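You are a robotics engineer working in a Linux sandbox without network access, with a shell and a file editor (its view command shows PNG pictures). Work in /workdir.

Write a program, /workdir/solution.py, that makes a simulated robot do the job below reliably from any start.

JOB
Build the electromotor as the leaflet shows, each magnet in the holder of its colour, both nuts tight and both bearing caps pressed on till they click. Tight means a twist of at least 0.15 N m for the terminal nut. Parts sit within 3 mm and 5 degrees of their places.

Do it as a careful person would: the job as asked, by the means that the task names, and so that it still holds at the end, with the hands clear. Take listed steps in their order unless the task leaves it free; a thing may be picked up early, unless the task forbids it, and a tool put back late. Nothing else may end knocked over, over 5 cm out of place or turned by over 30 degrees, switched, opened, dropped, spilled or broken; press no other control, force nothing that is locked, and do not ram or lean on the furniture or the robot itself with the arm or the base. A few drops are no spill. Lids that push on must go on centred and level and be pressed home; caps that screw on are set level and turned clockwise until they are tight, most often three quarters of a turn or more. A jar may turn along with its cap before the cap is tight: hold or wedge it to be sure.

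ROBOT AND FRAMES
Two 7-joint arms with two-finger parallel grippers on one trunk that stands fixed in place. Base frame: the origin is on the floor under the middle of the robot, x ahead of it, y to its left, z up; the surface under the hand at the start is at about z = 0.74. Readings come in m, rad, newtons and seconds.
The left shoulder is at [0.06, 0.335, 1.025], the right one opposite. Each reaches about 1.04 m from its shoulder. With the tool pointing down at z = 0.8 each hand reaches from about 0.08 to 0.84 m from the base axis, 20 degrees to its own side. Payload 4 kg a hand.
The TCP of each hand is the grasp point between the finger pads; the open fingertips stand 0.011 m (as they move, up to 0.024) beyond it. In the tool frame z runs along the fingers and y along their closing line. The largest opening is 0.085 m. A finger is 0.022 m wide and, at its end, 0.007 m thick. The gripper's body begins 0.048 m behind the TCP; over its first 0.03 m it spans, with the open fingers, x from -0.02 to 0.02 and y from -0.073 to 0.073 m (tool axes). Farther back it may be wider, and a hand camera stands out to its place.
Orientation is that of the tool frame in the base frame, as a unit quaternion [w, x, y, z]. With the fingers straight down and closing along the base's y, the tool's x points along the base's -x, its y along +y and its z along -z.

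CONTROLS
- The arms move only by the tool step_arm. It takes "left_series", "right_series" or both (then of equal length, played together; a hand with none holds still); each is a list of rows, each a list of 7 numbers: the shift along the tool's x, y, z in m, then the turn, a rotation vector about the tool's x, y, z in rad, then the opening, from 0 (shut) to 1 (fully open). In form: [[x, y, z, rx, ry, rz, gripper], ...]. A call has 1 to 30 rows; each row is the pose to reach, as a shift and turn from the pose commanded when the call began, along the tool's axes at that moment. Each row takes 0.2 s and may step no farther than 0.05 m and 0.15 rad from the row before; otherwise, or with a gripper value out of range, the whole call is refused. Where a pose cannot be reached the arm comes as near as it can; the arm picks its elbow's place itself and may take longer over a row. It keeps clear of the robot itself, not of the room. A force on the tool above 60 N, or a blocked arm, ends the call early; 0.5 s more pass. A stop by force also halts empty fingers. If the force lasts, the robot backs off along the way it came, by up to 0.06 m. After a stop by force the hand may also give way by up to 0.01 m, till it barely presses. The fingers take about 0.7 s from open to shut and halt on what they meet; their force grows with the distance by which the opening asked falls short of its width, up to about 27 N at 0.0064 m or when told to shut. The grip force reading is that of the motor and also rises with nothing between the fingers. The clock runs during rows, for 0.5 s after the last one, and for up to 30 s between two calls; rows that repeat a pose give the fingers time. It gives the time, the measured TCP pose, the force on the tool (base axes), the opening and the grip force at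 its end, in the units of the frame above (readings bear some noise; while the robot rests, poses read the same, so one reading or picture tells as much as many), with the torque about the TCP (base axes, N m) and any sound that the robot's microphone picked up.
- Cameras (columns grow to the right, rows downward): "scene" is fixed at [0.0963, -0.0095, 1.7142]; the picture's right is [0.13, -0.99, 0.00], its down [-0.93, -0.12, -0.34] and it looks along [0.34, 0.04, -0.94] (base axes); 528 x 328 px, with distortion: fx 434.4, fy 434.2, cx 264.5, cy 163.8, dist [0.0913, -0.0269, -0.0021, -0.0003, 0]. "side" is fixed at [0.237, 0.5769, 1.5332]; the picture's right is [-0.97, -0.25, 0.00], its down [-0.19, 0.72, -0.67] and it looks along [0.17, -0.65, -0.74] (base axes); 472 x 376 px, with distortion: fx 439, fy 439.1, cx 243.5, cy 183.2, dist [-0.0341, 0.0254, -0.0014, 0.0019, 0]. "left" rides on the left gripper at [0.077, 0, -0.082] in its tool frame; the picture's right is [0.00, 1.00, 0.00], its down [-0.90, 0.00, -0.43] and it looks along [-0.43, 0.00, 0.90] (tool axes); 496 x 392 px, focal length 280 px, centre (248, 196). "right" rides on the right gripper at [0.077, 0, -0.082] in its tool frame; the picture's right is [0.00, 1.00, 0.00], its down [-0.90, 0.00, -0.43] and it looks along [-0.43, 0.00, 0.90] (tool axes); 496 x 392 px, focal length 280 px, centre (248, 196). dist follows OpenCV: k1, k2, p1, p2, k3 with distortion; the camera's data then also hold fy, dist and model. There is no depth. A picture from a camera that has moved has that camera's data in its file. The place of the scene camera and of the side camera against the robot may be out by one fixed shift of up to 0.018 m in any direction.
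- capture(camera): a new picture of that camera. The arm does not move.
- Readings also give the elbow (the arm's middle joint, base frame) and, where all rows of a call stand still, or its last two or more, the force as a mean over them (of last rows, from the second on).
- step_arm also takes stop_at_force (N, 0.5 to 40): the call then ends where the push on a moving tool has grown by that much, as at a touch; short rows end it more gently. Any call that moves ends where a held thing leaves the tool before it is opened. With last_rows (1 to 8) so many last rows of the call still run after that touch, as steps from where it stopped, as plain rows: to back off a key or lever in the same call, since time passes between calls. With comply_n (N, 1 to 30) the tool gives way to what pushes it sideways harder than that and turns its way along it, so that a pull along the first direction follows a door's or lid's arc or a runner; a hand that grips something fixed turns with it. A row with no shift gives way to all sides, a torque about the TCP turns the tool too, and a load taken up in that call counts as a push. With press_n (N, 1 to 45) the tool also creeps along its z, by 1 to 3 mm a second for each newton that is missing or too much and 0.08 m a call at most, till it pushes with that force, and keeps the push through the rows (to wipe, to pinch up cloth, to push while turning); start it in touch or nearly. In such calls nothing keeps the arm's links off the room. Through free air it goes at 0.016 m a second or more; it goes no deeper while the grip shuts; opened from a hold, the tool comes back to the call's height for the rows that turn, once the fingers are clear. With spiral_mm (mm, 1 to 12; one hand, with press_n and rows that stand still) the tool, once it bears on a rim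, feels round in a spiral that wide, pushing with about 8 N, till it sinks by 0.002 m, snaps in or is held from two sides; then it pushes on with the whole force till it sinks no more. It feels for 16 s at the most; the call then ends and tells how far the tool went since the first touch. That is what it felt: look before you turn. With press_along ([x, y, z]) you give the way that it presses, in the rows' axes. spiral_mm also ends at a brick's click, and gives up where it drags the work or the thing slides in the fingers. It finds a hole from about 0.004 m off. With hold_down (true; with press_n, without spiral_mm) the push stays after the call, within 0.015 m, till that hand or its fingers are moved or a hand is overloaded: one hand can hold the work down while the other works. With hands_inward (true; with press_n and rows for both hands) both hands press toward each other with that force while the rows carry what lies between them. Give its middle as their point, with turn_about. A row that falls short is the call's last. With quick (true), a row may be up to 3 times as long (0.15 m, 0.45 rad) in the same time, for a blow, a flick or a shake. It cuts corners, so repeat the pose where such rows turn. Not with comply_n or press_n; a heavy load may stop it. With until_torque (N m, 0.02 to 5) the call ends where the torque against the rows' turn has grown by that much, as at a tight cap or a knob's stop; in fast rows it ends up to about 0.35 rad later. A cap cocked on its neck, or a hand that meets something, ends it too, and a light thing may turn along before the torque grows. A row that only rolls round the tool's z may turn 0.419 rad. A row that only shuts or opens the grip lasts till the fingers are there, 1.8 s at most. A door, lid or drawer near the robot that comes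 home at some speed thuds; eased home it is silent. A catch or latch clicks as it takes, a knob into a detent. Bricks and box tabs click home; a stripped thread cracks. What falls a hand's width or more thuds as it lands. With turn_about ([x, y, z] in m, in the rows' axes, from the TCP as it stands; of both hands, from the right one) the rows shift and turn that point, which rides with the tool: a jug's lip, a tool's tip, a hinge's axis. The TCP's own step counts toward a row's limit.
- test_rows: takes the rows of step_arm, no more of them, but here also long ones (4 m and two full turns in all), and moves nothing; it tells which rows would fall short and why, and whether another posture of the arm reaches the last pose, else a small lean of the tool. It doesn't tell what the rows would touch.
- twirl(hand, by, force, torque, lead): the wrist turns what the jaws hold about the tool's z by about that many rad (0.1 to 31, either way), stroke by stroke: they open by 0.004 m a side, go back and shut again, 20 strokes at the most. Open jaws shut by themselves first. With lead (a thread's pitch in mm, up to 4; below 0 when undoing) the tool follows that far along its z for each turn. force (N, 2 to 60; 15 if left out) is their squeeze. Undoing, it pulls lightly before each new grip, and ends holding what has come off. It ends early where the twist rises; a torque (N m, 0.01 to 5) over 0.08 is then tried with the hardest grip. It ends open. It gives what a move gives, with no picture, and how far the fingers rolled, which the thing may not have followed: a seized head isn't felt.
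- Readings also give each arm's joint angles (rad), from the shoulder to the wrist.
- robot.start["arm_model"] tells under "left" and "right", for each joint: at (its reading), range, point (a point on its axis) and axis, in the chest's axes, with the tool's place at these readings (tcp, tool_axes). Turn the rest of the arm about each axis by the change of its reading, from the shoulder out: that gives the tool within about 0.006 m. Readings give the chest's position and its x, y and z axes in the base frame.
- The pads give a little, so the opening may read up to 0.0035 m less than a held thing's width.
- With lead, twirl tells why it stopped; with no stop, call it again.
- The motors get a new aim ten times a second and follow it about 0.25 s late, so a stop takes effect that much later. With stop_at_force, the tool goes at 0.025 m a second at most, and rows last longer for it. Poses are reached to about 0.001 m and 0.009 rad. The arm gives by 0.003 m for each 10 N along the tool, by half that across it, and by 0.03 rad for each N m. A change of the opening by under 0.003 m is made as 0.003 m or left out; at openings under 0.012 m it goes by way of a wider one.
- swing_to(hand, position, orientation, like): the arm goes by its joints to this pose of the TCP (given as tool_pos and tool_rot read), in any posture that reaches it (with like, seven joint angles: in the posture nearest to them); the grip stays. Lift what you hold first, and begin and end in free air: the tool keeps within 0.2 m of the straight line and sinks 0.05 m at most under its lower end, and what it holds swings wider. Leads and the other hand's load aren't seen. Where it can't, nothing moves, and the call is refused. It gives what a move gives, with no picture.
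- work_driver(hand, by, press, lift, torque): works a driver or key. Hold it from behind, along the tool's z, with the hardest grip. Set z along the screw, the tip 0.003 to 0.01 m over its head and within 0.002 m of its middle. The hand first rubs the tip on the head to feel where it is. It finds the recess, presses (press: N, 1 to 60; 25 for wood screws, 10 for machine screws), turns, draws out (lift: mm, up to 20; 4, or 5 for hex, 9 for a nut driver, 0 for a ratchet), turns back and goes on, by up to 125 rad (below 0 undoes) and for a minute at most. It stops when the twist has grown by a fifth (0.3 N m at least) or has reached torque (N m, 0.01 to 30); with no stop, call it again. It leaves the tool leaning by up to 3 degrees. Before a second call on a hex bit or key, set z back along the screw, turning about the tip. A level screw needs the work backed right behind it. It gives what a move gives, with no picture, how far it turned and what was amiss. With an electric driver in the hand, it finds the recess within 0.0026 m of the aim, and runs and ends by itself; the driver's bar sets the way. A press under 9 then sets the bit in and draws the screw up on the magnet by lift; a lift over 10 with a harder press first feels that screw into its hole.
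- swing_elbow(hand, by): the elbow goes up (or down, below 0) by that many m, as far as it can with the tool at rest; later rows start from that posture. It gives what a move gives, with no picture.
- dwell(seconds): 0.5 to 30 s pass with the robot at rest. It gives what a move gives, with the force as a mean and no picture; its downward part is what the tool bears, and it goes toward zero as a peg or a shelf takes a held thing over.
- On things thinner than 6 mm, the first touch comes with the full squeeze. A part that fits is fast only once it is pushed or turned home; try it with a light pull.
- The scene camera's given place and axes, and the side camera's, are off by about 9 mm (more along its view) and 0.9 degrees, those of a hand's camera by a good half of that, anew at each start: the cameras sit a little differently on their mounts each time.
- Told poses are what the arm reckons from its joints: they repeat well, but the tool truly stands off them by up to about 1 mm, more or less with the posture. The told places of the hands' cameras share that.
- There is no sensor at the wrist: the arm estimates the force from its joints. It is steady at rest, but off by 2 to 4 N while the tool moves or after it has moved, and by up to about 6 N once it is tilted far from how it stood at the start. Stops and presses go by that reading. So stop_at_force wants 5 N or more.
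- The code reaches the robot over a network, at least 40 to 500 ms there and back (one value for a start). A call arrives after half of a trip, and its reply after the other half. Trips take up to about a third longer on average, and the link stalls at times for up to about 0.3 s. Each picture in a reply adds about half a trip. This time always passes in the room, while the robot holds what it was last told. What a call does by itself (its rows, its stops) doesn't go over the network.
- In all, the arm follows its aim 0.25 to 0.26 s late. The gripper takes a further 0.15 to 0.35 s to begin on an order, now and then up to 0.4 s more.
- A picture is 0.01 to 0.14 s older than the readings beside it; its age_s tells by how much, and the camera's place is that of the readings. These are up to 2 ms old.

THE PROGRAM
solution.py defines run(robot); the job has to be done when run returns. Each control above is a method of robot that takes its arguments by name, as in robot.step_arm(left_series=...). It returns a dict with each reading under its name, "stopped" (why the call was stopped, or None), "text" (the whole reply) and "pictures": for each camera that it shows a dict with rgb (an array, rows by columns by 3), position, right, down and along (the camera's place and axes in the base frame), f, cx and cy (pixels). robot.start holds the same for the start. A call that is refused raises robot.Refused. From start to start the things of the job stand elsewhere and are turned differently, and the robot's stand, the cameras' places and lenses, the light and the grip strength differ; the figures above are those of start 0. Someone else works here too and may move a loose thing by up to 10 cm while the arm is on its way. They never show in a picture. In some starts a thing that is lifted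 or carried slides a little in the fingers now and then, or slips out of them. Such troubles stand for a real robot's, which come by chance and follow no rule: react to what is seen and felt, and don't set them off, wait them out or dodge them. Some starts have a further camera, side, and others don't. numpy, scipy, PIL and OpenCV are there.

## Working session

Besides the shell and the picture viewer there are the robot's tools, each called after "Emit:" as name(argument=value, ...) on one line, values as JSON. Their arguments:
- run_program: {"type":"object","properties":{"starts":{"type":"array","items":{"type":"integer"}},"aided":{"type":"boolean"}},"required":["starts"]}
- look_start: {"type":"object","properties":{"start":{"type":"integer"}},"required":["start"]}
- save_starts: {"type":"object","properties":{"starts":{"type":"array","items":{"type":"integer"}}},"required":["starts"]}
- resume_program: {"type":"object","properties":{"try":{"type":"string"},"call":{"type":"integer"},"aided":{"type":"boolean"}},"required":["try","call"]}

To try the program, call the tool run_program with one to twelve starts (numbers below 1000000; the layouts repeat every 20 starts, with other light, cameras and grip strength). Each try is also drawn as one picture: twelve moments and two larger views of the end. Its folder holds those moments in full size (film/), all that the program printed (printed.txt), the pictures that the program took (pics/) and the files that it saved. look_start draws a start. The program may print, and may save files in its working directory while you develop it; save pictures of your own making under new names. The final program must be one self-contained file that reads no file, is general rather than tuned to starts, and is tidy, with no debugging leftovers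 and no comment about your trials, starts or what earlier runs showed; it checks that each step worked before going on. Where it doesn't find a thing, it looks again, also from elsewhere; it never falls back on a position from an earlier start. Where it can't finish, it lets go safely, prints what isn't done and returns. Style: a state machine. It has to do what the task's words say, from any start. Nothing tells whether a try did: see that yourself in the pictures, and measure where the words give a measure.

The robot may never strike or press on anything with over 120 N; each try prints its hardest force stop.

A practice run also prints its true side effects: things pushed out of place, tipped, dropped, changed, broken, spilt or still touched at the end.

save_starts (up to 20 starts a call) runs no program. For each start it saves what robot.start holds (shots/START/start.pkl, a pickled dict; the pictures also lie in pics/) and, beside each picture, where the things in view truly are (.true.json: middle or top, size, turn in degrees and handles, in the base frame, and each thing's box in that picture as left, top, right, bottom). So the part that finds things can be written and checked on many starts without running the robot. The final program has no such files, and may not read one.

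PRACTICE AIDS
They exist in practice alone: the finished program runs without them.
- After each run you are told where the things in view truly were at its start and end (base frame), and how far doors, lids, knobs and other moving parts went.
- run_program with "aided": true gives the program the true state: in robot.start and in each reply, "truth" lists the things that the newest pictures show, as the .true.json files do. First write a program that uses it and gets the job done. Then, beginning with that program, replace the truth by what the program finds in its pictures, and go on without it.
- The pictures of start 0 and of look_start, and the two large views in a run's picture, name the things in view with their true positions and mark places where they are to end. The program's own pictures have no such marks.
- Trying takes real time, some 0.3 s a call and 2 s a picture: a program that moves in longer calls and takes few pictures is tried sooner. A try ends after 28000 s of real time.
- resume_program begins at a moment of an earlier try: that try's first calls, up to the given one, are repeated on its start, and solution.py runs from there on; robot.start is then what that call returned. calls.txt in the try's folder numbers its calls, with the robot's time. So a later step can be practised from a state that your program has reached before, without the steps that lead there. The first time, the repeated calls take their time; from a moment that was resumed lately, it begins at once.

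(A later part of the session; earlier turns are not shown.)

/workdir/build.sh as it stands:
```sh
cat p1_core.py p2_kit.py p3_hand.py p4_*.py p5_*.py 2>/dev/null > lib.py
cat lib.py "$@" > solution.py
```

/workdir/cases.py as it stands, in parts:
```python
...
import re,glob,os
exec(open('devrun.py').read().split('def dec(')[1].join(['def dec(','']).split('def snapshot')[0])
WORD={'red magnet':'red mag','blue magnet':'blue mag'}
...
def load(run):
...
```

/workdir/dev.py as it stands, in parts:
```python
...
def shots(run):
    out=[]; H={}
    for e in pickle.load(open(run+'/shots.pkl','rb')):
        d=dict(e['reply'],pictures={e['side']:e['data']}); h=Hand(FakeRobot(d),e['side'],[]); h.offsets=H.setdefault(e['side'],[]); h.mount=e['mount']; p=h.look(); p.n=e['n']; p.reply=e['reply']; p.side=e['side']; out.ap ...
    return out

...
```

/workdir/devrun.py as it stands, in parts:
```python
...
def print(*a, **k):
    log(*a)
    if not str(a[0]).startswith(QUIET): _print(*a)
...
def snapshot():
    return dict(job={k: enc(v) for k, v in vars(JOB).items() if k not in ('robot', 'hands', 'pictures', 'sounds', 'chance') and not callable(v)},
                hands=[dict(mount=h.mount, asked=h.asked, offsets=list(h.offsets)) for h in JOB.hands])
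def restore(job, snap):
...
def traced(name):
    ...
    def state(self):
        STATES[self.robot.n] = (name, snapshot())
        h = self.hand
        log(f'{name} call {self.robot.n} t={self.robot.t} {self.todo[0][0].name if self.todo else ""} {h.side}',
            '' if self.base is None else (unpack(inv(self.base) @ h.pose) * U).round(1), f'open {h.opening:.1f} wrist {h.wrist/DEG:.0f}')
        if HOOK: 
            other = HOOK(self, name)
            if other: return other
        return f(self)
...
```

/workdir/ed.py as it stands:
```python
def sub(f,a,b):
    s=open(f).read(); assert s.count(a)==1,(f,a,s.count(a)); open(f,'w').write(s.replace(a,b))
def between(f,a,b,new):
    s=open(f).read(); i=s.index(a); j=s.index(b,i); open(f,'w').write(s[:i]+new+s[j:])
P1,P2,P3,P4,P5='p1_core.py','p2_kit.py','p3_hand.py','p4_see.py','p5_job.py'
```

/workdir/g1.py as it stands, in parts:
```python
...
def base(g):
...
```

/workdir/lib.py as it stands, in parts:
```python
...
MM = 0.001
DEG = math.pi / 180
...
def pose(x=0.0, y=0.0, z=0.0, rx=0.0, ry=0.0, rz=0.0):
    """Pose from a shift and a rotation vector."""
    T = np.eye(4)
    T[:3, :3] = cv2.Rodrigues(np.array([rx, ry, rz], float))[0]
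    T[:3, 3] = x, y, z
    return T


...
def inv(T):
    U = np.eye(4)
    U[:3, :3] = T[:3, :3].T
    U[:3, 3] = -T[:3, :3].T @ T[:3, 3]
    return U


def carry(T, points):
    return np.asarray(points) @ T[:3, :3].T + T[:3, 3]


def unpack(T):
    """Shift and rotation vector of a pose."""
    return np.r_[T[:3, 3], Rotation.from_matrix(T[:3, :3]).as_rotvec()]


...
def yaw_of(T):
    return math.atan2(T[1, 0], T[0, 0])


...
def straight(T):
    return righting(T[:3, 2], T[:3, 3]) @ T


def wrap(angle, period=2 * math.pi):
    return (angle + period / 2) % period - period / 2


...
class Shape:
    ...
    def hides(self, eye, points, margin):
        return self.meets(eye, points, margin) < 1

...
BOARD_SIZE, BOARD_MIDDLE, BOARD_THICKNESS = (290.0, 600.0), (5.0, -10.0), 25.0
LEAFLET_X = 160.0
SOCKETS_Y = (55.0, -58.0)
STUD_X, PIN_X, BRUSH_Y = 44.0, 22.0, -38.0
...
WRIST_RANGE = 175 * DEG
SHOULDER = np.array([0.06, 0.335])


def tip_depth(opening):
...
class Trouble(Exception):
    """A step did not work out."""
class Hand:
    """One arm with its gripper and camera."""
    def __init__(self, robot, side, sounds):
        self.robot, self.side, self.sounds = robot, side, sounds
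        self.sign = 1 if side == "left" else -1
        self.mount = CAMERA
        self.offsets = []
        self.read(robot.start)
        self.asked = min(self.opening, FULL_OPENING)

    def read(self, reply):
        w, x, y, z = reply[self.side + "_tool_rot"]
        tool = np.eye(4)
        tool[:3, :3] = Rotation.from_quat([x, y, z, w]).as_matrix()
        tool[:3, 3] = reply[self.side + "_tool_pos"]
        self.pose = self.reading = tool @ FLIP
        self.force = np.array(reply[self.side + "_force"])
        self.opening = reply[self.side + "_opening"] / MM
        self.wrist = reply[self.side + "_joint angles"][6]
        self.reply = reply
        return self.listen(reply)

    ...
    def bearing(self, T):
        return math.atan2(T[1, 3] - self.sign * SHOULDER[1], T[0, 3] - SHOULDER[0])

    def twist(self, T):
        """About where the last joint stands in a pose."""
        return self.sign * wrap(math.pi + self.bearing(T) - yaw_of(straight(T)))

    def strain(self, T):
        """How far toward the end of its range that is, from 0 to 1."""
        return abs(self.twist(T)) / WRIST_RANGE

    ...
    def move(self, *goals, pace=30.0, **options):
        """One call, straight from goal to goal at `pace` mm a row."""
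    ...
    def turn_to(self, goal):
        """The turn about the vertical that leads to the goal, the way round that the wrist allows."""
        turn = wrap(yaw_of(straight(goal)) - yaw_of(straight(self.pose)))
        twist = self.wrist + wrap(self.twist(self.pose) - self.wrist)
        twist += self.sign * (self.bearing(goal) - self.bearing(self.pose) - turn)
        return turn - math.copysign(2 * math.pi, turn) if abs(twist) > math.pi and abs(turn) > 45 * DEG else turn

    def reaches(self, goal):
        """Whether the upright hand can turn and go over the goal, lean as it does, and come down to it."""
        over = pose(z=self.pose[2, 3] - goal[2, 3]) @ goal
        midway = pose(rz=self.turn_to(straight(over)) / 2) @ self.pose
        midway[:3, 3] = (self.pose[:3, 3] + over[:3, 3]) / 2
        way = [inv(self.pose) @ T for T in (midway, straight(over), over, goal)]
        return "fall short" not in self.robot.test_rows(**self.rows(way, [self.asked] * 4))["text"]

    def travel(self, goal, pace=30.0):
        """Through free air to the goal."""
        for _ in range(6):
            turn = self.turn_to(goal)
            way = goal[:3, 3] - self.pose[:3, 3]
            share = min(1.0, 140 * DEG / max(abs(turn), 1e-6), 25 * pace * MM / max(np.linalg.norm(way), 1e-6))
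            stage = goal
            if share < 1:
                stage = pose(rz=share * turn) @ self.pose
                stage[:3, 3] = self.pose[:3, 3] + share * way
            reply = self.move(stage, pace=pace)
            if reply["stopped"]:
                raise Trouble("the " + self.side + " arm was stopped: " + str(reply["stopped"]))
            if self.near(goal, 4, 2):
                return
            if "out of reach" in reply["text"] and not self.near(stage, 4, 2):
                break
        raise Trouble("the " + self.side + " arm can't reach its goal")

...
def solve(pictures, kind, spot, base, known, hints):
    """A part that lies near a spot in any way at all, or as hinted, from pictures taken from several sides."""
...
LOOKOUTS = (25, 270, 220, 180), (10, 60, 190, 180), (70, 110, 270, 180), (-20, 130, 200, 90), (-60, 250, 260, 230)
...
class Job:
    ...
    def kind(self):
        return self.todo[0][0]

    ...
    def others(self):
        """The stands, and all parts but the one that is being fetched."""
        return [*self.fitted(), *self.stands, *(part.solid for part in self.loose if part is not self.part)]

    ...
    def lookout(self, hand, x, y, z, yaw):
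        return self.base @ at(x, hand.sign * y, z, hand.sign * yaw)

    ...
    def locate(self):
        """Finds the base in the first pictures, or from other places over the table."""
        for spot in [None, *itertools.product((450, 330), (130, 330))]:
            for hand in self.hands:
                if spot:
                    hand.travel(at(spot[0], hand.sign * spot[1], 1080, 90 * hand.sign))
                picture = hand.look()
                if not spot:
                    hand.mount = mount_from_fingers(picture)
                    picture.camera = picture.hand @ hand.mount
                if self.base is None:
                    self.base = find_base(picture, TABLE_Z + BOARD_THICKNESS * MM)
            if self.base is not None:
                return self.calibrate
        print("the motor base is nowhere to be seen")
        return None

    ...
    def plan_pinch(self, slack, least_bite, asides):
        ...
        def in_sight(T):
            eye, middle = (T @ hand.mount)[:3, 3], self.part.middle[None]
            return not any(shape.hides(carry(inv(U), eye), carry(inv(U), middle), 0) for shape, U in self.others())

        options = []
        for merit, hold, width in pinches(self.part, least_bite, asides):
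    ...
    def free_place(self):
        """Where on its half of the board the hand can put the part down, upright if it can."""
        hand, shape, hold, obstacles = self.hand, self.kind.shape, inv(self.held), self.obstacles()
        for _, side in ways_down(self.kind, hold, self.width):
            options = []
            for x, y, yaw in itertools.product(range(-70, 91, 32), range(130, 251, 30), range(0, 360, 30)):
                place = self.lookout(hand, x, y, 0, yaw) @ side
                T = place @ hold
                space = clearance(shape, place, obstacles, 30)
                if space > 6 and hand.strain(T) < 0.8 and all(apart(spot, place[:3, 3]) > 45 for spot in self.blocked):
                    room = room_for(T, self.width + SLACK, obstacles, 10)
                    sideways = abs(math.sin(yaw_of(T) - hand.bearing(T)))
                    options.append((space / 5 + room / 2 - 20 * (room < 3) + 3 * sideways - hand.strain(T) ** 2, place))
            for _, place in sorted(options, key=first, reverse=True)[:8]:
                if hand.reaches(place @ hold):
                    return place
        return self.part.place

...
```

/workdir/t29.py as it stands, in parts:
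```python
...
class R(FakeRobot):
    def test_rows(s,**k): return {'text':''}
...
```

```bash
cd /workdir && cat > t34.py <<'E'
import pickle,numpy as np,sys
from lib import *
np.set_printoptions(precision=3,suppress=True,linewidth=200)
st=pickle.load(open('shots/15/start.pkl','rb'))
def fk(side,q):
    m=st['arm_model'][side]; T=np.eye(4); ax=[];pts=[]
    for a,p,q0,qi in zip(m['axis'],m['point'],m['at'],q):
        a=np.array(a)/np.linalg.norm(a); p=np.array(p)
        ax.append(T[:3,:3]@a); pts.append(carry(T,p))
        T=T@pose(*p,*a*(qi-q0))@pose(*-p)
    tool=np.eye(4); tool[:3,:3]=np.array(m['tool_axes']).T; tool[:3,3]=m['tcp']
    tool=T@tool; ax=np.array(ax); pts=np.array(pts)
    J=np.r_[np.cross(ax,tool[:3,3]-pts).T,ax.T]
    return tool,J,pts
def follow_ik(side,q,goal,w=np.ones(7),n=30):
    T0=fk(side,q)[0]; step=unpack(inv(T0)@goal); q=np.array(q,float)
    for k in range(1,n+1):
        G=T0@pose(*step*k/n)
        for _ in range(3):
            T,J,_p=fk(side,q)
            e=np.r_[G[:3,3]-T[:3,3],Rotation.from_matrix(G[:3,:3]@T[:3,:3].T).as_rotvec()]
            q+=w*(J.T@np.linalg.solve(J@(w[:,None]*J.T)+1e-6*np.eye(6),e))
    return q
if __name__=='__main__':
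  tr=pickle.load(open('runs/032_start35/track.pkl','rb'))
  for a,b in list(zip(tr,tr[1:]))[:130]:
    for side in ('left','right'):
        q0,q1=(np.array(t[3][side+'_joint angles']) for t in (a,b))
        if abs(q1-q0).max()>0.35 and b[1]=='step_arm':
            q=follow_ik(side,q0,fk(side,q1)[0])
            print(b[0],side,'q',q1,'elbow before',a[3][side+'_elbow'][1],'true',b[3][side+'_elbow'][1],'minnorm',fk(side,q)[2][3][1].round(3), 'wrist y', fk(side,q1)[2][5][1].round(3))
E
python3 t34.py
```

```text
4 left q [ 2.187 -0.25   2.21   1.475  0.201  1.513  0.019] elbow before 0.4119 true 0.4021 minnorm 0.399 wrist y 0.404
5 right q [ 0.86   0.302  0.461  1.424 -0.138  1.447  0.297] elbow before -0.2359 true -0.237 minnorm -0.234 wrist y -0.109
6 right q [ 0.909  0.319  0.628  1.424 -0.182  1.454 -0.278] elbow before -0.237 true -0.227 minnorm -0.229 wrist y -0.133
7 right q [ 1.131  0.784  0.539  1.044 -0.379  1.4   -0.658] elbow before -0.227 true -0.062 minnorm -0.064 wrist y 0.134
11 right q [ 0.949  0.777  0.113  1.274 -0.082  1.094  0.738] elbow before -0.0461 true -0.0929 minnorm -0.092 wrist y 0.117
15 right q [ 0.859  0.374  0.555  1.646 -0.211  1.185 -0.255] elbow before -0.0941 true -0.2149 minnorm -0.218 wrist y -0.136
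17 left q [ 2.92  -0.499  2.178  1.756  0.452  1.129 -0.887] elbow before 0.398 true 0.3581 minnorm 0.345 wrist y 0.134
21 left q [ 2.752 -0.855  1.817  1.953  0.934  1.134  0.241] elbow before 0.354 true 0.436 minnorm 0.437 wrist y 0.156
25 left q [ 2.054 -0.497  1.895  1.785  0.504  1.23  -0.298] elbow before 0.4171 true 0.4971 minnorm 0.498 wrist y 0.403
27 left q [ 2.26  -0.408  1.981  2.297  0.562  0.754 -0.675] elbow before 0.4971 true 0.4459 minnorm 0.447 wrist y 0.305
35 left q [ 3.063 -0.744  2.096  1.812  0.747  1.044 -1.229] elbow before 0.4461 true 0.337 minnorm 0.32 wrist y 0.075
43 left q [ 1.943 -0.651  1.679  2.288  0.824  0.965 -0.798] elbow before 0.348 true 0.558 minnorm 0.557 wrist y 0.37
51 left q [ 2.683 -0.695  1.932  1.977  0.777  1.038 -1.117] elbow before 0.5571 true 0.4351 minnorm 0.435 wrist y 0.188
59 left q [ 1.991 -0.674  1.641  1.791  0.689  1.349 -0.51 ] elbow before 0.4369 true 0.56 minnorm 0.56 wrist y 0.407
77 right q [ 0.993  0.483  0.461  1.871 -0.284  0.852 -0.38 ] elbow before -0.076 true -0.1668 minnorm -0.168 wrist y -0.072
85 right q [ 0.688  0.724 -0.195  1.393  0.157  1.037  1.522] elbow before -0.1661 true -0.1581 minnorm -0.159 wrist y 0.061
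86 right q [ 0.635  0.831 -0.38   1.227  0.311  1.141  2.122] elbow before -0.1581 true -0.151 minnorm -0.15 wrist y 0.097
95 right q [ 0.689  0.414  0.216  1.958 -0.134  0.782  0.36 ] elbow before -0.1501 true -0.226 minnorm -0.224 wrist y -0.133
104 right q [ 1.084  0.684  0.26   1.464 -0.192  1.012 -0.251] elbow before -0.2232 true -0.096 minnorm -0.096 wrist y 0.096
109 right q [ 0.44   0.974 -0.962  1.48   0.848  1.136  1.127] elbow before -0.078 true -0.1911 minnorm -0.134 wrist y 0.097
110 right q [ 1.468  0.935  1.004  1.529 -0.84   1.15  -1.1  ] elbow before -0.1911 true 0.009 minnorm -0.211 wrist y 0.096
111 right q [ 0.408  1.018 -1.047  1.478  0.918  1.185  1.086] elbow before 0.009 true -0.1969 minnorm 0.063 wrist y 0.096
112 right q [ 1.47   0.935  1.004  1.532 -0.841  1.145 -1.101] elbow before -0.1969 true 0.0093 minnorm -0.211 wrist y 0.096
113 right q [ 0.41   1.021 -1.051  1.475  0.922  1.19   1.089] elbow before 0.0093 true -0.1959 minnorm 0.063 wrist y 0.097
114 right q [ 1.466  0.935  1.002  1.531 -0.843  1.148 -1.103] elbow before -0.1959 true 0.0089 minnorm -0.212 wrist y 0.095
115 right q [ 0.408  1.021 -1.054  1.48   0.929  1.189  1.082] elbow before 0.0089 true -0.197 minnorm 0.063 wrist y 0.097
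116 right q [ 1.468  0.934  0.998  1.532 -0.838  1.143 -1.105] elbow before -0.197 true 0.0089 minnorm -0.21 wrist y 0.096
117 right q [ 0.41   1.025 -1.052  1.475  0.923  1.192  1.084] elbow before 0.0089 true -0.196 minnorm 0.063 wrist y 0.098
118 right q [ 1.466  0.935  0.997  1.529 -0.834  1.145 -1.11 ] elbow before -0.196 true 0.0091 minnorm -0.21 wrist y 0.096
119 right q [ 0.428  0.997 -0.998  1.473  0.874  1.161  1.119] elbow before 0.0091 true -0.1931 minnorm 0.063 wrist y 0.098
120 right q [ 1.477  0.949  1.026  1.531 -0.86   1.161 -1.091] elbow before -0.1931 true 0.0131 minnorm -0.21 wrist y 0.096
121 right q [ 0.417  1.012 -1.03   1.475  0.906  1.178  1.096] elbow before 0.0131 true -0.194 minnorm 0.065 wrist y 0.098
122 right q [ 1.487  0.962  1.049  1.531 -0.878  1.173 -1.082] elbow before -0.194 true 0.0159 minnorm -0.21 wrist y 0.097
123 right q [ 0.438  0.986 -0.97   1.475  0.859  1.147  1.122] elbow before 0.0159 true -0.1901 minnorm 0.067 wrist y 0.098
124 right q [ 1.494  0.976  1.073  1.529 -0.897  1.189 -1.061] elbow before -0.1901 true 0.0202 minnorm -0.209 wrist y 0.097
125 right q [ 0.428  1.    -1.     1.473  0.883  1.162  1.112] elbow before 0.0202 true -0.1921 minnorm 0.068 wrist y 0.098
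126 right q [ 1.473  0.949  1.019  1.531 -0.862  1.159 -1.084] elbow before -0.1921 true 0.013 minnorm -0.211 wrist y 0.096
127 right q [ 0.415  1.016 -1.03   1.477  0.908  1.175  1.093] elbow before 0.013 true -0.1951 minnorm 0.065 wrist y 0.097
128 right q [ 1.487  0.962  1.045  1.534 -0.878  1.166 -1.077] elbow before -0.1951 true 0.0161 minnorm -0.209 wrist y 0.097
129 right q [ 0.419  1.002 -1.007  1.485  0.892  1.152  1.101] elbow before 0.0161 true -0.1951 minnorm 0.066 wrist y 0.095
130 right q [ 1.471  0.946  1.012  1.532 -0.855  1.15  -1.086] elbow before -0.1951 true 0.0122 minnorm -0.211 wrist y 0.096
131 right q [ 0.436  0.988 -0.974  1.48   0.866  1.141  1.11 ] elbow before 0.0122 true -0.19 minnorm 0.065 wrist y 0.097
132 right q [ 1.494  0.972  1.066  1.531 -0.895  1.182 -1.068] elbow before -0.19 true 0.019 minnorm -0.209 wrist y 0.097
133 right q [ 0.414  1.019 -1.033  1.477  0.915  1.176  1.091] elbow before 0.019 true -0.195 minnorm 0.067 wrist y 0.097
134 right q [ 1.478  0.96   1.035  1.527 -0.874  1.169 -1.082] elbow before -0.195 true 0.015 minnorm -0.21 wrist y 0.097
135 right q [ 0.421  1.007 -1.011  1.484  0.899  1.155  1.1  ] elbow before 0.015 true -0.194 minnorm 0.066 wrist y 0.096
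136 right q [ 1.47   0.948  1.007  1.527 -0.846  1.148 -1.101] elbow before -0.194 true 0.012 minnorm -0.209 wrist y 0.098
138 right q [ 1.349  0.85   0.742  1.52  -0.635  1.026 -0.087] elbow before 0.012 true -0.0199 minnorm -0.02 wrist y 0.098
143 right q [ 1.218  0.37   0.752  2.138 -0.372  0.763  0.541] elbow before -0.0352 true -0.1859 minnorm -0.187 wrist y -0.131
152 right q [ 1.251  0.951  0.963  1.23  -0.756  1.318 -0.857] elbow before -0.175 true -0.005 minnorm -0.005 wrist y 0.098
157 right q [ 0.412  1.04  -0.895  1.241  0.805  1.213  1.244] elbow before 0.0048 true -0.1929 minnorm -0.08 wrist y 0.095
158 right q [ 1.265  1.026  0.988  1.292 -0.853  1.251 -1.192] elbow before -0.1929 true 0.0131 minnorm -0.218 wrist y 0.094
159 right q [ 0.393  1.065 -0.955  1.241  0.859  1.237  1.223] elbow before 0.0131 true -0.198 minnorm 0.056 wrist y 0.095
160 right q [ 1.276  1.037  1.012  1.29  -0.869  1.262 -1.185] elbow before -0.198 true 0.017 minnorm -0.217 wrist y 0.096
161 right q [ 0.408  1.042 -0.901  1.243  0.812  1.213  1.243] elbow before 0.017 true -0.194 minnorm 0.058 wrist y 0.095
162 right q [ 1.265  1.025  0.979  1.288 -0.84   1.244 -1.199] elbow before -0.194 true 0.0129 minnorm -0.216 wrist y 0.096
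163 right q [ 0.393  1.066 -0.956  1.246  0.867  1.237  1.208] elbow before 0.0129 true -0.1971 minnorm 0.057 wrist y 0.095
164 right q [ 1.274  1.037  1.009  1.29  -0.869  1.262 -1.185] elbow before -0.1971 true 0.017 minnorm -0.217 wrist y 0.096
165 right q [ 0.41   1.044 -0.901  1.244  0.812  1.211  1.243] elbow before 0.017 true -0.1928 minnorm 0.058 wrist y 0.095
166 right q [ 1.265  1.026  0.983  1.292 -0.85   1.246 -1.194] elbow before -0.1928 true 0.013 minnorm -0.217 wrist y 0.095
167 right q [ 0.393  1.065 -0.949  1.246  0.86   1.232  1.211] elbow before 0.013 true -0.197 minnorm 0.057 wrist y 0.095
168 right q [ 1.253  1.014  0.949  1.292 -0.822  1.23  -1.206] elbow before -0.197 true 0.0102 minnorm -0.218 wrist y 0.095
169 right q [ 0.398  1.058 -0.932  1.246  0.841  1.223  1.225] elbow before 0.0102 true -0.196 minnorm 0.055 wrist y 0.095
170 right q [ 1.274  1.038  1.009  1.293 -0.873  1.258 -1.18 ] elbow before -0.196 true 0.017 minnorm -0.217 wrist y 0.095
171 right q [ 0.408  1.045 -0.902  1.244  0.815  1.21   1.248] elbow before 0.017 true -0.194 minnorm 0.058 wrist y 0.095
172 right q [ 1.265  1.025  0.977  1.293 -0.846  1.241 -1.194] elbow before -0.194 true 0.013 minnorm -0.216 wrist y 0.096
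```

```bash
cd /workdir && python3 - <<'E'
import pickle,numpy as np,os,glob
from lib import *
np.set_printoptions(precision=2,suppress=True,linewidth=200)
BY=[.035,-.065,-.015,.035,.085,-.015,.035,-.015,.035,.035,-.015,.085,.085,-.015,.035,.135,.035,.135,-.065,-.015]
for run in ('025','026','027','029','030'):
    for d in sorted(glob.glob(f'runs/{run}_*')):
        if not os.path.exists(d+'/shots.pkl'): continue
        by=BY[int(d.split('start')[1])%20]
        S=pickle.load(open(d+'/shots.pkl','rb'))
        for k,s in enumerate(S):
            r=s['reply']
            if s['side']=='right' and r['right_elbow'][1]-by<-0.5:
                w,x,y,z=r['right_tool_rot']; R=Rotation.from_quat([x,y,z,w]).as_matrix()
                print(d[5:],k,'elbow rel %.2f z %.2f'%(r['right_elbow'][1]-by,r['right_elbow'][2]),'tcp',np.array(r['right_tool_pos'])-[0,by,0],'up',-R[:,2],'q',np.array(r['right_joint angles']))
E
```

```text
026_start1 45 elbow rel -0.50 z 1.28 tcp [ 0.5  -0.27  0.8 ] up [ 0.   -0.64  0.77] q [-0.77  0.93 -0.53  1.73 -0.3   0.86 -0.97]
026_start10 36 elbow rel -0.53 z 1.28 tcp [ 0.55 -0.28  0.82] up [-0.02 -0.48  0.87] q [-0.69  0.92 -0.77  1.65  0.12  0.8   1.63]
026_start10 43 elbow rel -0.62 z 1.16 tcp [ 0.55 -0.26  0.79] up [ 0.   -0.77  0.64] q [-0.84  1.25 -0.92  1.56  0.04  0.85  1.83]
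026_start10 44 elbow rel -0.62 z 1.16 tcp [ 0.55 -0.26  0.79] up [ 0.   -0.77  0.64] q [-0.84  1.25 -0.92  1.56  0.04  0.85  1.83]
026_start10 50 elbow rel -0.62 z 1.17 tcp [ 0.55 -0.27  0.81] up [ 0.01 -0.77  0.64] q [-0.87  1.22 -0.95  1.54  0.05  0.92  1.81]
026_start10 51 elbow rel -0.62 z 1.17 tcp [ 0.55 -0.27  0.81] up [ 0.01 -0.76  0.64] q [-0.87  1.22 -0.95  1.54  0.06  0.93  1.81]
026_start10 80 elbow rel -0.61 z 1.18 tcp [ 0.55 -0.27  0.8 ] up [ 0.   -0.77  0.64] q [-0.85  1.21 -0.89  1.54 -0.01  0.91  1.88]
026_start10 87 elbow rel -0.60 z 1.20 tcp [ 0.55 -0.28  0.81] up [ 0.01 -0.77  0.64] q [-0.81  1.15 -0.79  1.53 -0.14  0.95  1.98]
026_start10 91 elbow rel -0.60 z 1.19 tcp [ 0.55 -0.27  0.8 ] up [-0.   -0.77  0.64] q [-0.82  1.18 -0.82  1.56 -0.11  0.89  1.95]
026_start10 92 elbow rel -0.60 z 1.19 tcp [ 0.55 -0.27  0.8 ] up [-0.   -0.77  0.64] q [-0.82  1.18 -0.82  1.56 -0.11  0.89  1.95]
026_start10 112 elbow rel -0.52 z 1.20 tcp [ 0.54 -0.25  0.81] up [ 0.32 -0.58  0.75] q [-0.54  1.15 -0.72  1.26  0.04  1.29  2.09]
026_start9 33 elbow rel -0.53 z 1.26 tcp [ 0.41 -0.17  0.81] up [ 0.25 -0.44  0.87] q [-0.47  0.99 -0.99  1.91  0.4   0.73  1.49]
027_start2 63 elbow rel -0.51 z 1.31 tcp [ 0.44 -0.26  0.86] up [-0. -0.  1.] q [-0.64  0.83 -1.25  1.95  0.91  1.08  1.13]
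029_start49 60 elbow rel -0.53 z 1.24 tcp [ 0.49 -0.12  0.79] up [-0.33 -0.69  0.64] q [-0.44  1.05 -0.73  2.23  0.58 -0.38  0.69]
029_start49 61 elbow rel -0.53 z 1.24 tcp [ 0.49 -0.12  0.79] up [-0.33 -0.7   0.64] q [-0.45  1.05 -0.73  2.23  0.58 -0.38  0.68]
029_start51 83 elbow rel -0.67 z 1.15 tcp [ 0.36 -0.21  0.8 ] up [ 0.37 -0.67  0.64] q [-0.67  1.28 -1.13  1.96  0.38  0.74  1.61]
029_start51 90 elbow rel -0.66 z 1.16 tcp [ 0.36 -0.2   0.8 ] up [ 0.37 -0.67  0.65] q [-0.64  1.24 -1.07  1.97  0.3   0.7   1.68]
029_start57 59 elbow rel -0.52 z 1.28 tcp [ 0.4  -0.17  0.8 ] up [ 0.24 -0.42  0.88] q [-0.14  0.93 -0.83  1.82  0.22  0.64  1.48]
030_start61 37 elbow rel -0.50 z 1.28 tcp [ 0.49 -0.27  0.8 ] up [-0.01 -0.64  0.77] q [-0.77  0.92 -0.54  1.74 -0.3   0.84 -0.98]
030_start72 65 elbow rel -0.57 z 1.26 tcp [ 0.35 -0.16  0.79] up [ 0.01 -0.64  0.77] q [-0.44  0.99 -0.93  2.33 -0.79 -0.06 -0.92]
030_start72 66 elbow rel -0.57 z 1.26 tcp [ 0.35 -0.16  0.79] up [ 0.01 -0.64  0.76] q [-0.44  0.98 -0.92  2.32 -0.79 -0.04 -0.92]
```

```bash
cd /workdir && python3 - <<'E'
from ed import *
sub(P2,"LEAFLET_X = 160.0\n","LEAFLET_X, WALL_Y = 160.0, -700.0\n")
sub(P3,"SHOULDER = np.array([0.06, 0.335])\n","SHOULDER = np.array([0.06, 0.335])\nELBOW_ROOM = 100.0\n")
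sub(P3,"        self.offsets = []\n","        self.offsets = []\n        self.wall = -math.inf\n")
sub(P3,"""        self.wrist = reply[self.side + "_joint angles"][6]
""","""        self.joints = np.array(reply[self.side + "_joint angles"])
""")
sub(P3,"twist = self.wrist + wrap(self.twist(self.pose) - self.wrist)","twist = self.joints[6] + wrap(self.twist(self.pose) - self.joints[6])")
sub(P3,'''    def reaches(self, goal):''','''    def elbow_track(self, goals):
        """The elbow's places on the way through the goals; the arm turns its joints as little as it can."""
        model, joints = self.robot.start["arm_model"][self.side], self.joints
        for start, goal in zip([self.pose, *goals], goals):
            step = np.r_[goal[:3, 3] - start[:3, 3], unpack(goal @ inv(start))[3:]] / 12
            for _ in range(12):
                T, axes, points = np.eye(4), [], []
                for axis, point, turn in zip(np.array(model["axis"]), np.array(model["point"]), joints - model["at"]):
                    axes.append(T[:3, :3] @ axis)
                    points.append(carry(T, point))
                    T = T @ pose(*point, *axis * turn) @ pose(*-point)
                rates = np.c_[np.cross(axes, carry(T, model["tcp"]) - points), axes].T
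                joints = joints + np.linalg.pinv(rates, 0.01) @ step
                yield points[3]

    def clears_wall(self, *goals):
        now, *later = (elbow[1] for elbow in self.elbow_track(goals))
        return min(later) > min(self.wall + ELBOW_ROOM * MM, now - 10 * MM)

    def reaches(self, goal):''')
sub(P3,'''        way = [inv(self.pose) @ T for T in (midway, straight(over), over, goal)]
        return "fall short" not in self.robot.test_rows(**self.rows(way, [self.asked] * 4))["text"]
''','''        way = midway, straight(over), over, goal
        rows = self.rows([inv(self.pose) @ T for T in way], [self.asked] * 4)
        return self.clears_wall(*way) and "fall short" not in self.robot.test_rows(**rows)["text"]
''')
sub(P3,'''            reply = self.move(stage, pace=pace)
''','''            if not self.clears_wall(stage):
                self.read(self.robot.swing_elbow(hand=self.side, by=0.3))
            if not self.clears_wall(stage):
                raise Trouble("the " + self.side + " elbow would come too near the wall")
            reply = self.move(stage, pace=pace)
''')
sub(P5,'''        for hand in self.hands:
            goal = self.lookout(hand, *LOOKOUTS[0])
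''','''        for hand in self.hands:
            hand.wall = self.base[1, 3] + WALL_Y * MM
            goal = self.lookout(hand, *LOOKOUTS[0])
''')
sub(P5,'''            return not any(shape.hides(carry(inv(U), eye), carry(inv(U), middle), 0) for shape, U in self.others())
''','''            return not any(shape.hides(carry(inv(U), eye), carry(inv(U), middle), 0)
                           for shape, U in self.others() if shape is not self.kind.stand)
''')
sub(P5,'''                    sideways = abs(math.sin(yaw_of(T) - hand.bearing(T)))
                    options.append((space / 5 + room / 2 - 20 * (room < 3) + 3 * sideways - hand.strain(T) ** 2, place))
''','''                    inward = hand.sign * (T[0, 2] * math.sin(hand.bearing(T)) - T[1, 2] * math.cos(hand.bearing(T)))
                    options.append((space / 5 + room / 2 - 20 * (room < 3) + 4 * inward - hand.strain(T) ** 2, place))
''')
sub('devrun.py',"h.wrist/DEG","h.joints[6]/DEG")
sub('devrun.py',"dict(mount=h.mount,","dict(wall=h.wall, mount=h.mount,")
E
sh build.sh devrun.py x4.py; grep -ln "\.wrist" *.py
cat > t35.py <<'E'
import pickle,numpy as np,sys,time
from lib import *
np.set_printoptions(precision=3,suppress=True,linewidth=200)
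st=pickle.load(open('shots/15/start.pkl','rb'))
class R: start=st
tr=pickle.load(open('runs/032_start35/track.pkl','rb'))
errs=[]
for a,b in list(zip(tr,tr[1:]))[:105]:
    for side in ('left','right'):
        h=Hand(R,side,[]); h.read({**b[3],'text':''}); goal=h.pose; h.read({**a[3],'text':''})
        t=time.time(); e=list(h.elbow_track([goal]))[-1]; t=time.time()-t
        errs.append(e[1]-b[3][side+'_elbow'][1])
print(np.abs(errs).max(),np.abs(errs).mean(),t)
E
python3 t35.py
```

```text
e3.py
e_common.py
x1.py
0.26064328291131755 0.032395018723454655 0.01677227020263672
```

```bash
cd /workdir && sed -i 's/^print(np.abs(errs).max.*/print(np.array(errs).reshape(-1,2)[:30].T, e, b[3][side+"_elbow"])/' t35.py && python3 t35.py; python3 -c "
import pickle
for i in (0,15): print(pickle.load(open(f'/workdir/shots/{i}/start.pkl','rb'))['arm_model']['left']['axis'])"
```

```text
[[-0.003 -0.    -0.    -0.    -0.     0.004 -0.     0.    -0.002 -0.007 -0.003  0.002 -0.001  0.006 -0.    -0.     0.001  0.003 -0.009 -0.007 -0.003 -0.001  0.    -0.001 -0.023  0.001 -0.     0.
   0.001  0.008]
 [-0.001  0.001 -0.003 -0.018 -0.001  0.004  0.    -0.    -0.    -0.    -0.    -0.001 -0.    -0.001 -0.    -0.    -0.001 -0.    -0.    -0.    -0.001 -0.001 -0.    -0.    -0.    -0.    -0.001 -0.
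  -0.001 -0.   ]] [ 0.119 -0.174  0.386] [0.121, -0.1859, 1.416]
[[0.0, 0.0, -1.0], [-0.0279, 0.9996, 0.0], [0.1718, 0.0048, 0.9851], [0.4069, 0.9104, -0.0754], [0.909, -0.4117, -0.0654], [0.4127, 0.9109, 0.0011], [0.0016, 0.0005, -1.0]]
[[0.0, 0.0, -1.0], [0.846, -0.5332, 0.0], [0.3907, 0.62, 0.6804], [0.5085, 0.4708, -0.721], [0.7239, -0.6871, 0.0618], [0.6885, 0.7252, -0.0011], [-0.0011, -0.0005, -1.0]]
```

```bash
cd /workdir && cat >> t35.py <<'E'
E2=np.array(errs).reshape(-1,2)
for k in np.flatnonzero(abs(E2).max(1)>0.02): print(tr[k+1][0],tr[k+1][1],E2[k],end='; ')
E
python3 t35.py | tail -1
```

```text
43 step_arm [-0.023 -0.   ]; 109 step_arm [0.001 0.059]; 110 step_arm [-0.    -0.221]; 111 step_arm [0.    0.258]; 112 step_arm [-0.001 -0.222]; 113 step_arm [0.    0.257]; 114 step_arm [-0.    -0.221]; 115 step_arm [0.001 0.258]; 116 step_arm [-0.    -0.222]; 117 step_arm [0.    0.257]; 118 step_arm [ 0.    -0.221]; 119 step_arm [0.    0.254]; 120 step_arm [ 0.    -0.224]; 121 step_arm [0.    0.257]; 122 step_arm [ 0.    -0.227]; 123 step_arm [0.    0.255]; 124 step_arm [ 0.    -0.233]; 125 step_arm [0.    0.258]; 126 step_arm [ 0.001 -0.225]; 127 step_arm [0.    0.258]; 128 step_arm [ 0.001 -0.227]; 129 step_arm [0.    0.259]; 130 step_arm [ 0.    -0.225]; 131 step_arm [0.    0.253]; 132 step_arm [ 0.   -0.23]; 133 step_arm [0.    0.261]; 134 step_arm [ 0.    -0.228]; 135 step_arm [0.    0.257]; 136 step_arm [ 0.    -0.222]; 
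```

```bash
cd /workdir && awk 'length>118 {print FILENAME":"FNR": "length": "$0}' p1_core.py p2_kit.py p3_hand.py p4_see.py p4_turn.py p5_job.py; python3 - <<'E'
import ast,re,collections
src=open('/workdir/lib.py').read(); t=ast.parse(src)
names=collections.Counter(re.findall(r'\b[A-Za-z_][A-Za-z_0-9]*\b',src))
for n in ast.walk(t):
    if isinstance(n,(ast.FunctionDef,ast.ClassDef)) and names[n.name]<2: print('unused',n.name)
    if isinstance(n,ast.Name) and isinstance(n.ctx,ast.Store) and names[n.id]<2: print('unused var',n.id)
    if isinstance(n,ast.Attribute) and isinstance(n.ctx,ast.Store) and len(re.findall(r'\.'+n.attr+r'\b',src))<2: print('unused attr',n.attr)
E
grep -n "\.reply\|\.force\|\.whole\|\.reading\|\.mount\b" lib.py | head -30; python3 -m pyflakes lib.py 2>&1 | head
```

```text
p2_kit.py:32: 124:     sockets = [body for y in SOCKETS_Y for body in (box(30.4, 18.4, PLATE_TOP, 30, 0, y), box(48, 12, PLATE_TOP, 19, 0, y))]
p2_kit.py:55: 125:              *(circle(width, 12, x, 0, 14) for width, x in holes), *(circle(width, 0, x, 0, 14)[::-1] for width, x in holes)]
p2_kit.py:56: 120:     return Shape([box(44.1, 15.8, 0, 12, -0.45), box(1, 8, 12, 45, 22.3)], marks, [box(4, 8, 45, 50, 21)], "black gold")
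p2_kit.py:71: 124:     return Shape([box(29.2, 17, 0, 12, bevel=0.6), rod(4.4, 12, 14, corners=12)], [rect(24.6, 12.6, 0)[::-1]], tints="gold")
p2_kit.py:96: 120:         turned = [at(), pose(rx=math.pi), *(pose(rx=math.pi / 2) @ at(yaw=yaw) for yaw in range(0, 360, min(twin, 90)))]
p2_kit.py:108: 122: PLATE = Shape(screens=[box(*PLATE_SIZE, 0, PLATE_TOP), *(box(22, 22, 0, 10, x, y) for x in (-61, 61) for y in (-81, 81))])
p2_kit.py:113: 127: LEAFLET = Shape(screens=[np.array([rect(200, 1000, -BOARD_THICKNESS, LEAFLET_X + 100), rect(10, 1000, 245, LEAFLET_X + 100)])])
p2_kit.py:123: 124: CAP = Kind("bearing cap", cap_shape(), [(90, 0), (0, 90), (180, 0)], 180, [(at(0, 0, 3, 90), 29), (at(0, 0, 6), 17)], 5, 10)
p3_hand.py:8: 119: CAMERA = pose(-0.077, 0, 0.082, ry=-25.5 * DEG) @ np.array([[0, 1, 0, 0], [1, 0, 0, 0], [0, 0, -1, 0], [0, 0, 0, 1.0]])
p3_hand.py:48: 120:     return min(clearance(*piece, others, limit + berth) - berth for piece, berth in zip(hand_at(T, opening), (0, 0, 4)))
p4_see.py:121: 122:     return pivot @ pose(*v) @ rest, np.average([s.support() for s in sights], weights=[len(s.points) + 1 for s in sights])
p4_see.py:158: 120:         shifts = np.array([(a + b, 0, a - b) for a in np.arange(-14, 14.1, 0.25) for b in np.arange(-9, 9.1, 1.5)]) * MM
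p4_see.py:167: 125:         fits = [refine([picture], self, picture.hand @ guess, (3, 0.5, 3, 1, 3, 1), others, (2, 1.5, 1.5), axes=picture.hand)
p4_see.py:266: 120:             score = support * overlap(place)[0] * min(colouring(picture, shape, place) / 0.8, 1) * (0.85 if rest else 1)
p4_turn.py:27: 119:     frames = [*(at(yaw=yaw) for yaw in range(0, 360, min(kind.twin, 90))), pose(rx=math.pi / 2), pose(rx=-math.pi / 2)]
p5_job.py:267: 125:                         options.append((here + there + slack / 8 - rank / 2 + self.whim(), hold, width, seat, width + slack))
p5_job.py:291: 119:                     options.append((merit + room - 15 * (room < 0.5) - hand.strain(T) ** 2 + self.whim(), hold, width))
p5_job.py:394: 122:         before, now = (picture.project(carry(inv(self.hand.mount) @ T, self.kind.shape.cloud)) for T in (self.held, held))
p5_job.py:408: 119:                 if space > 6 and hand.strain(T) < 0.8 and all(apart(spot, place[:3, 3]) > 45 for spot in self.blocked):
p5_job.py:442: 119:             base, support = refine([picture], BASE, self.base, (8, 8, 2, 0, 0, 4), others, (6, 4, 3, 2, 1.5), slide=20)
unused attr whole
unused attr force
unused attr reply
286:        self.whole = len(index)
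553:        self.mount = CAMERA
564:        self.pose = self.reading = tool @ FLIP
565:        self.force = np.array(reply[self.side + "_force"])
568:        self.reply = reply
583:        self.offsets.append(np.c_[np.eye(3), steady[:3, :3], self.reading[:3, 3] - steady[:3, 3]])
587:        picture.camera = picture.hand @ self.mount
1370:                    hand.mount = mount_from_fingers(picture)
1371:                    picture.camera = picture.hand @ hand.mount
1389:            hand.mount, self.base = mount_from_base(pictures, self.base)
1467:            eye, middle = (T @ hand.mount)[:3, 3], self.part.middle[None]
1583:        before, now = (picture.project(carry(inv(self.hand.mount) @ T, self.kind.shape.cloud)) for T in (self.held, held))
python3.13: No module named pyflakes
```

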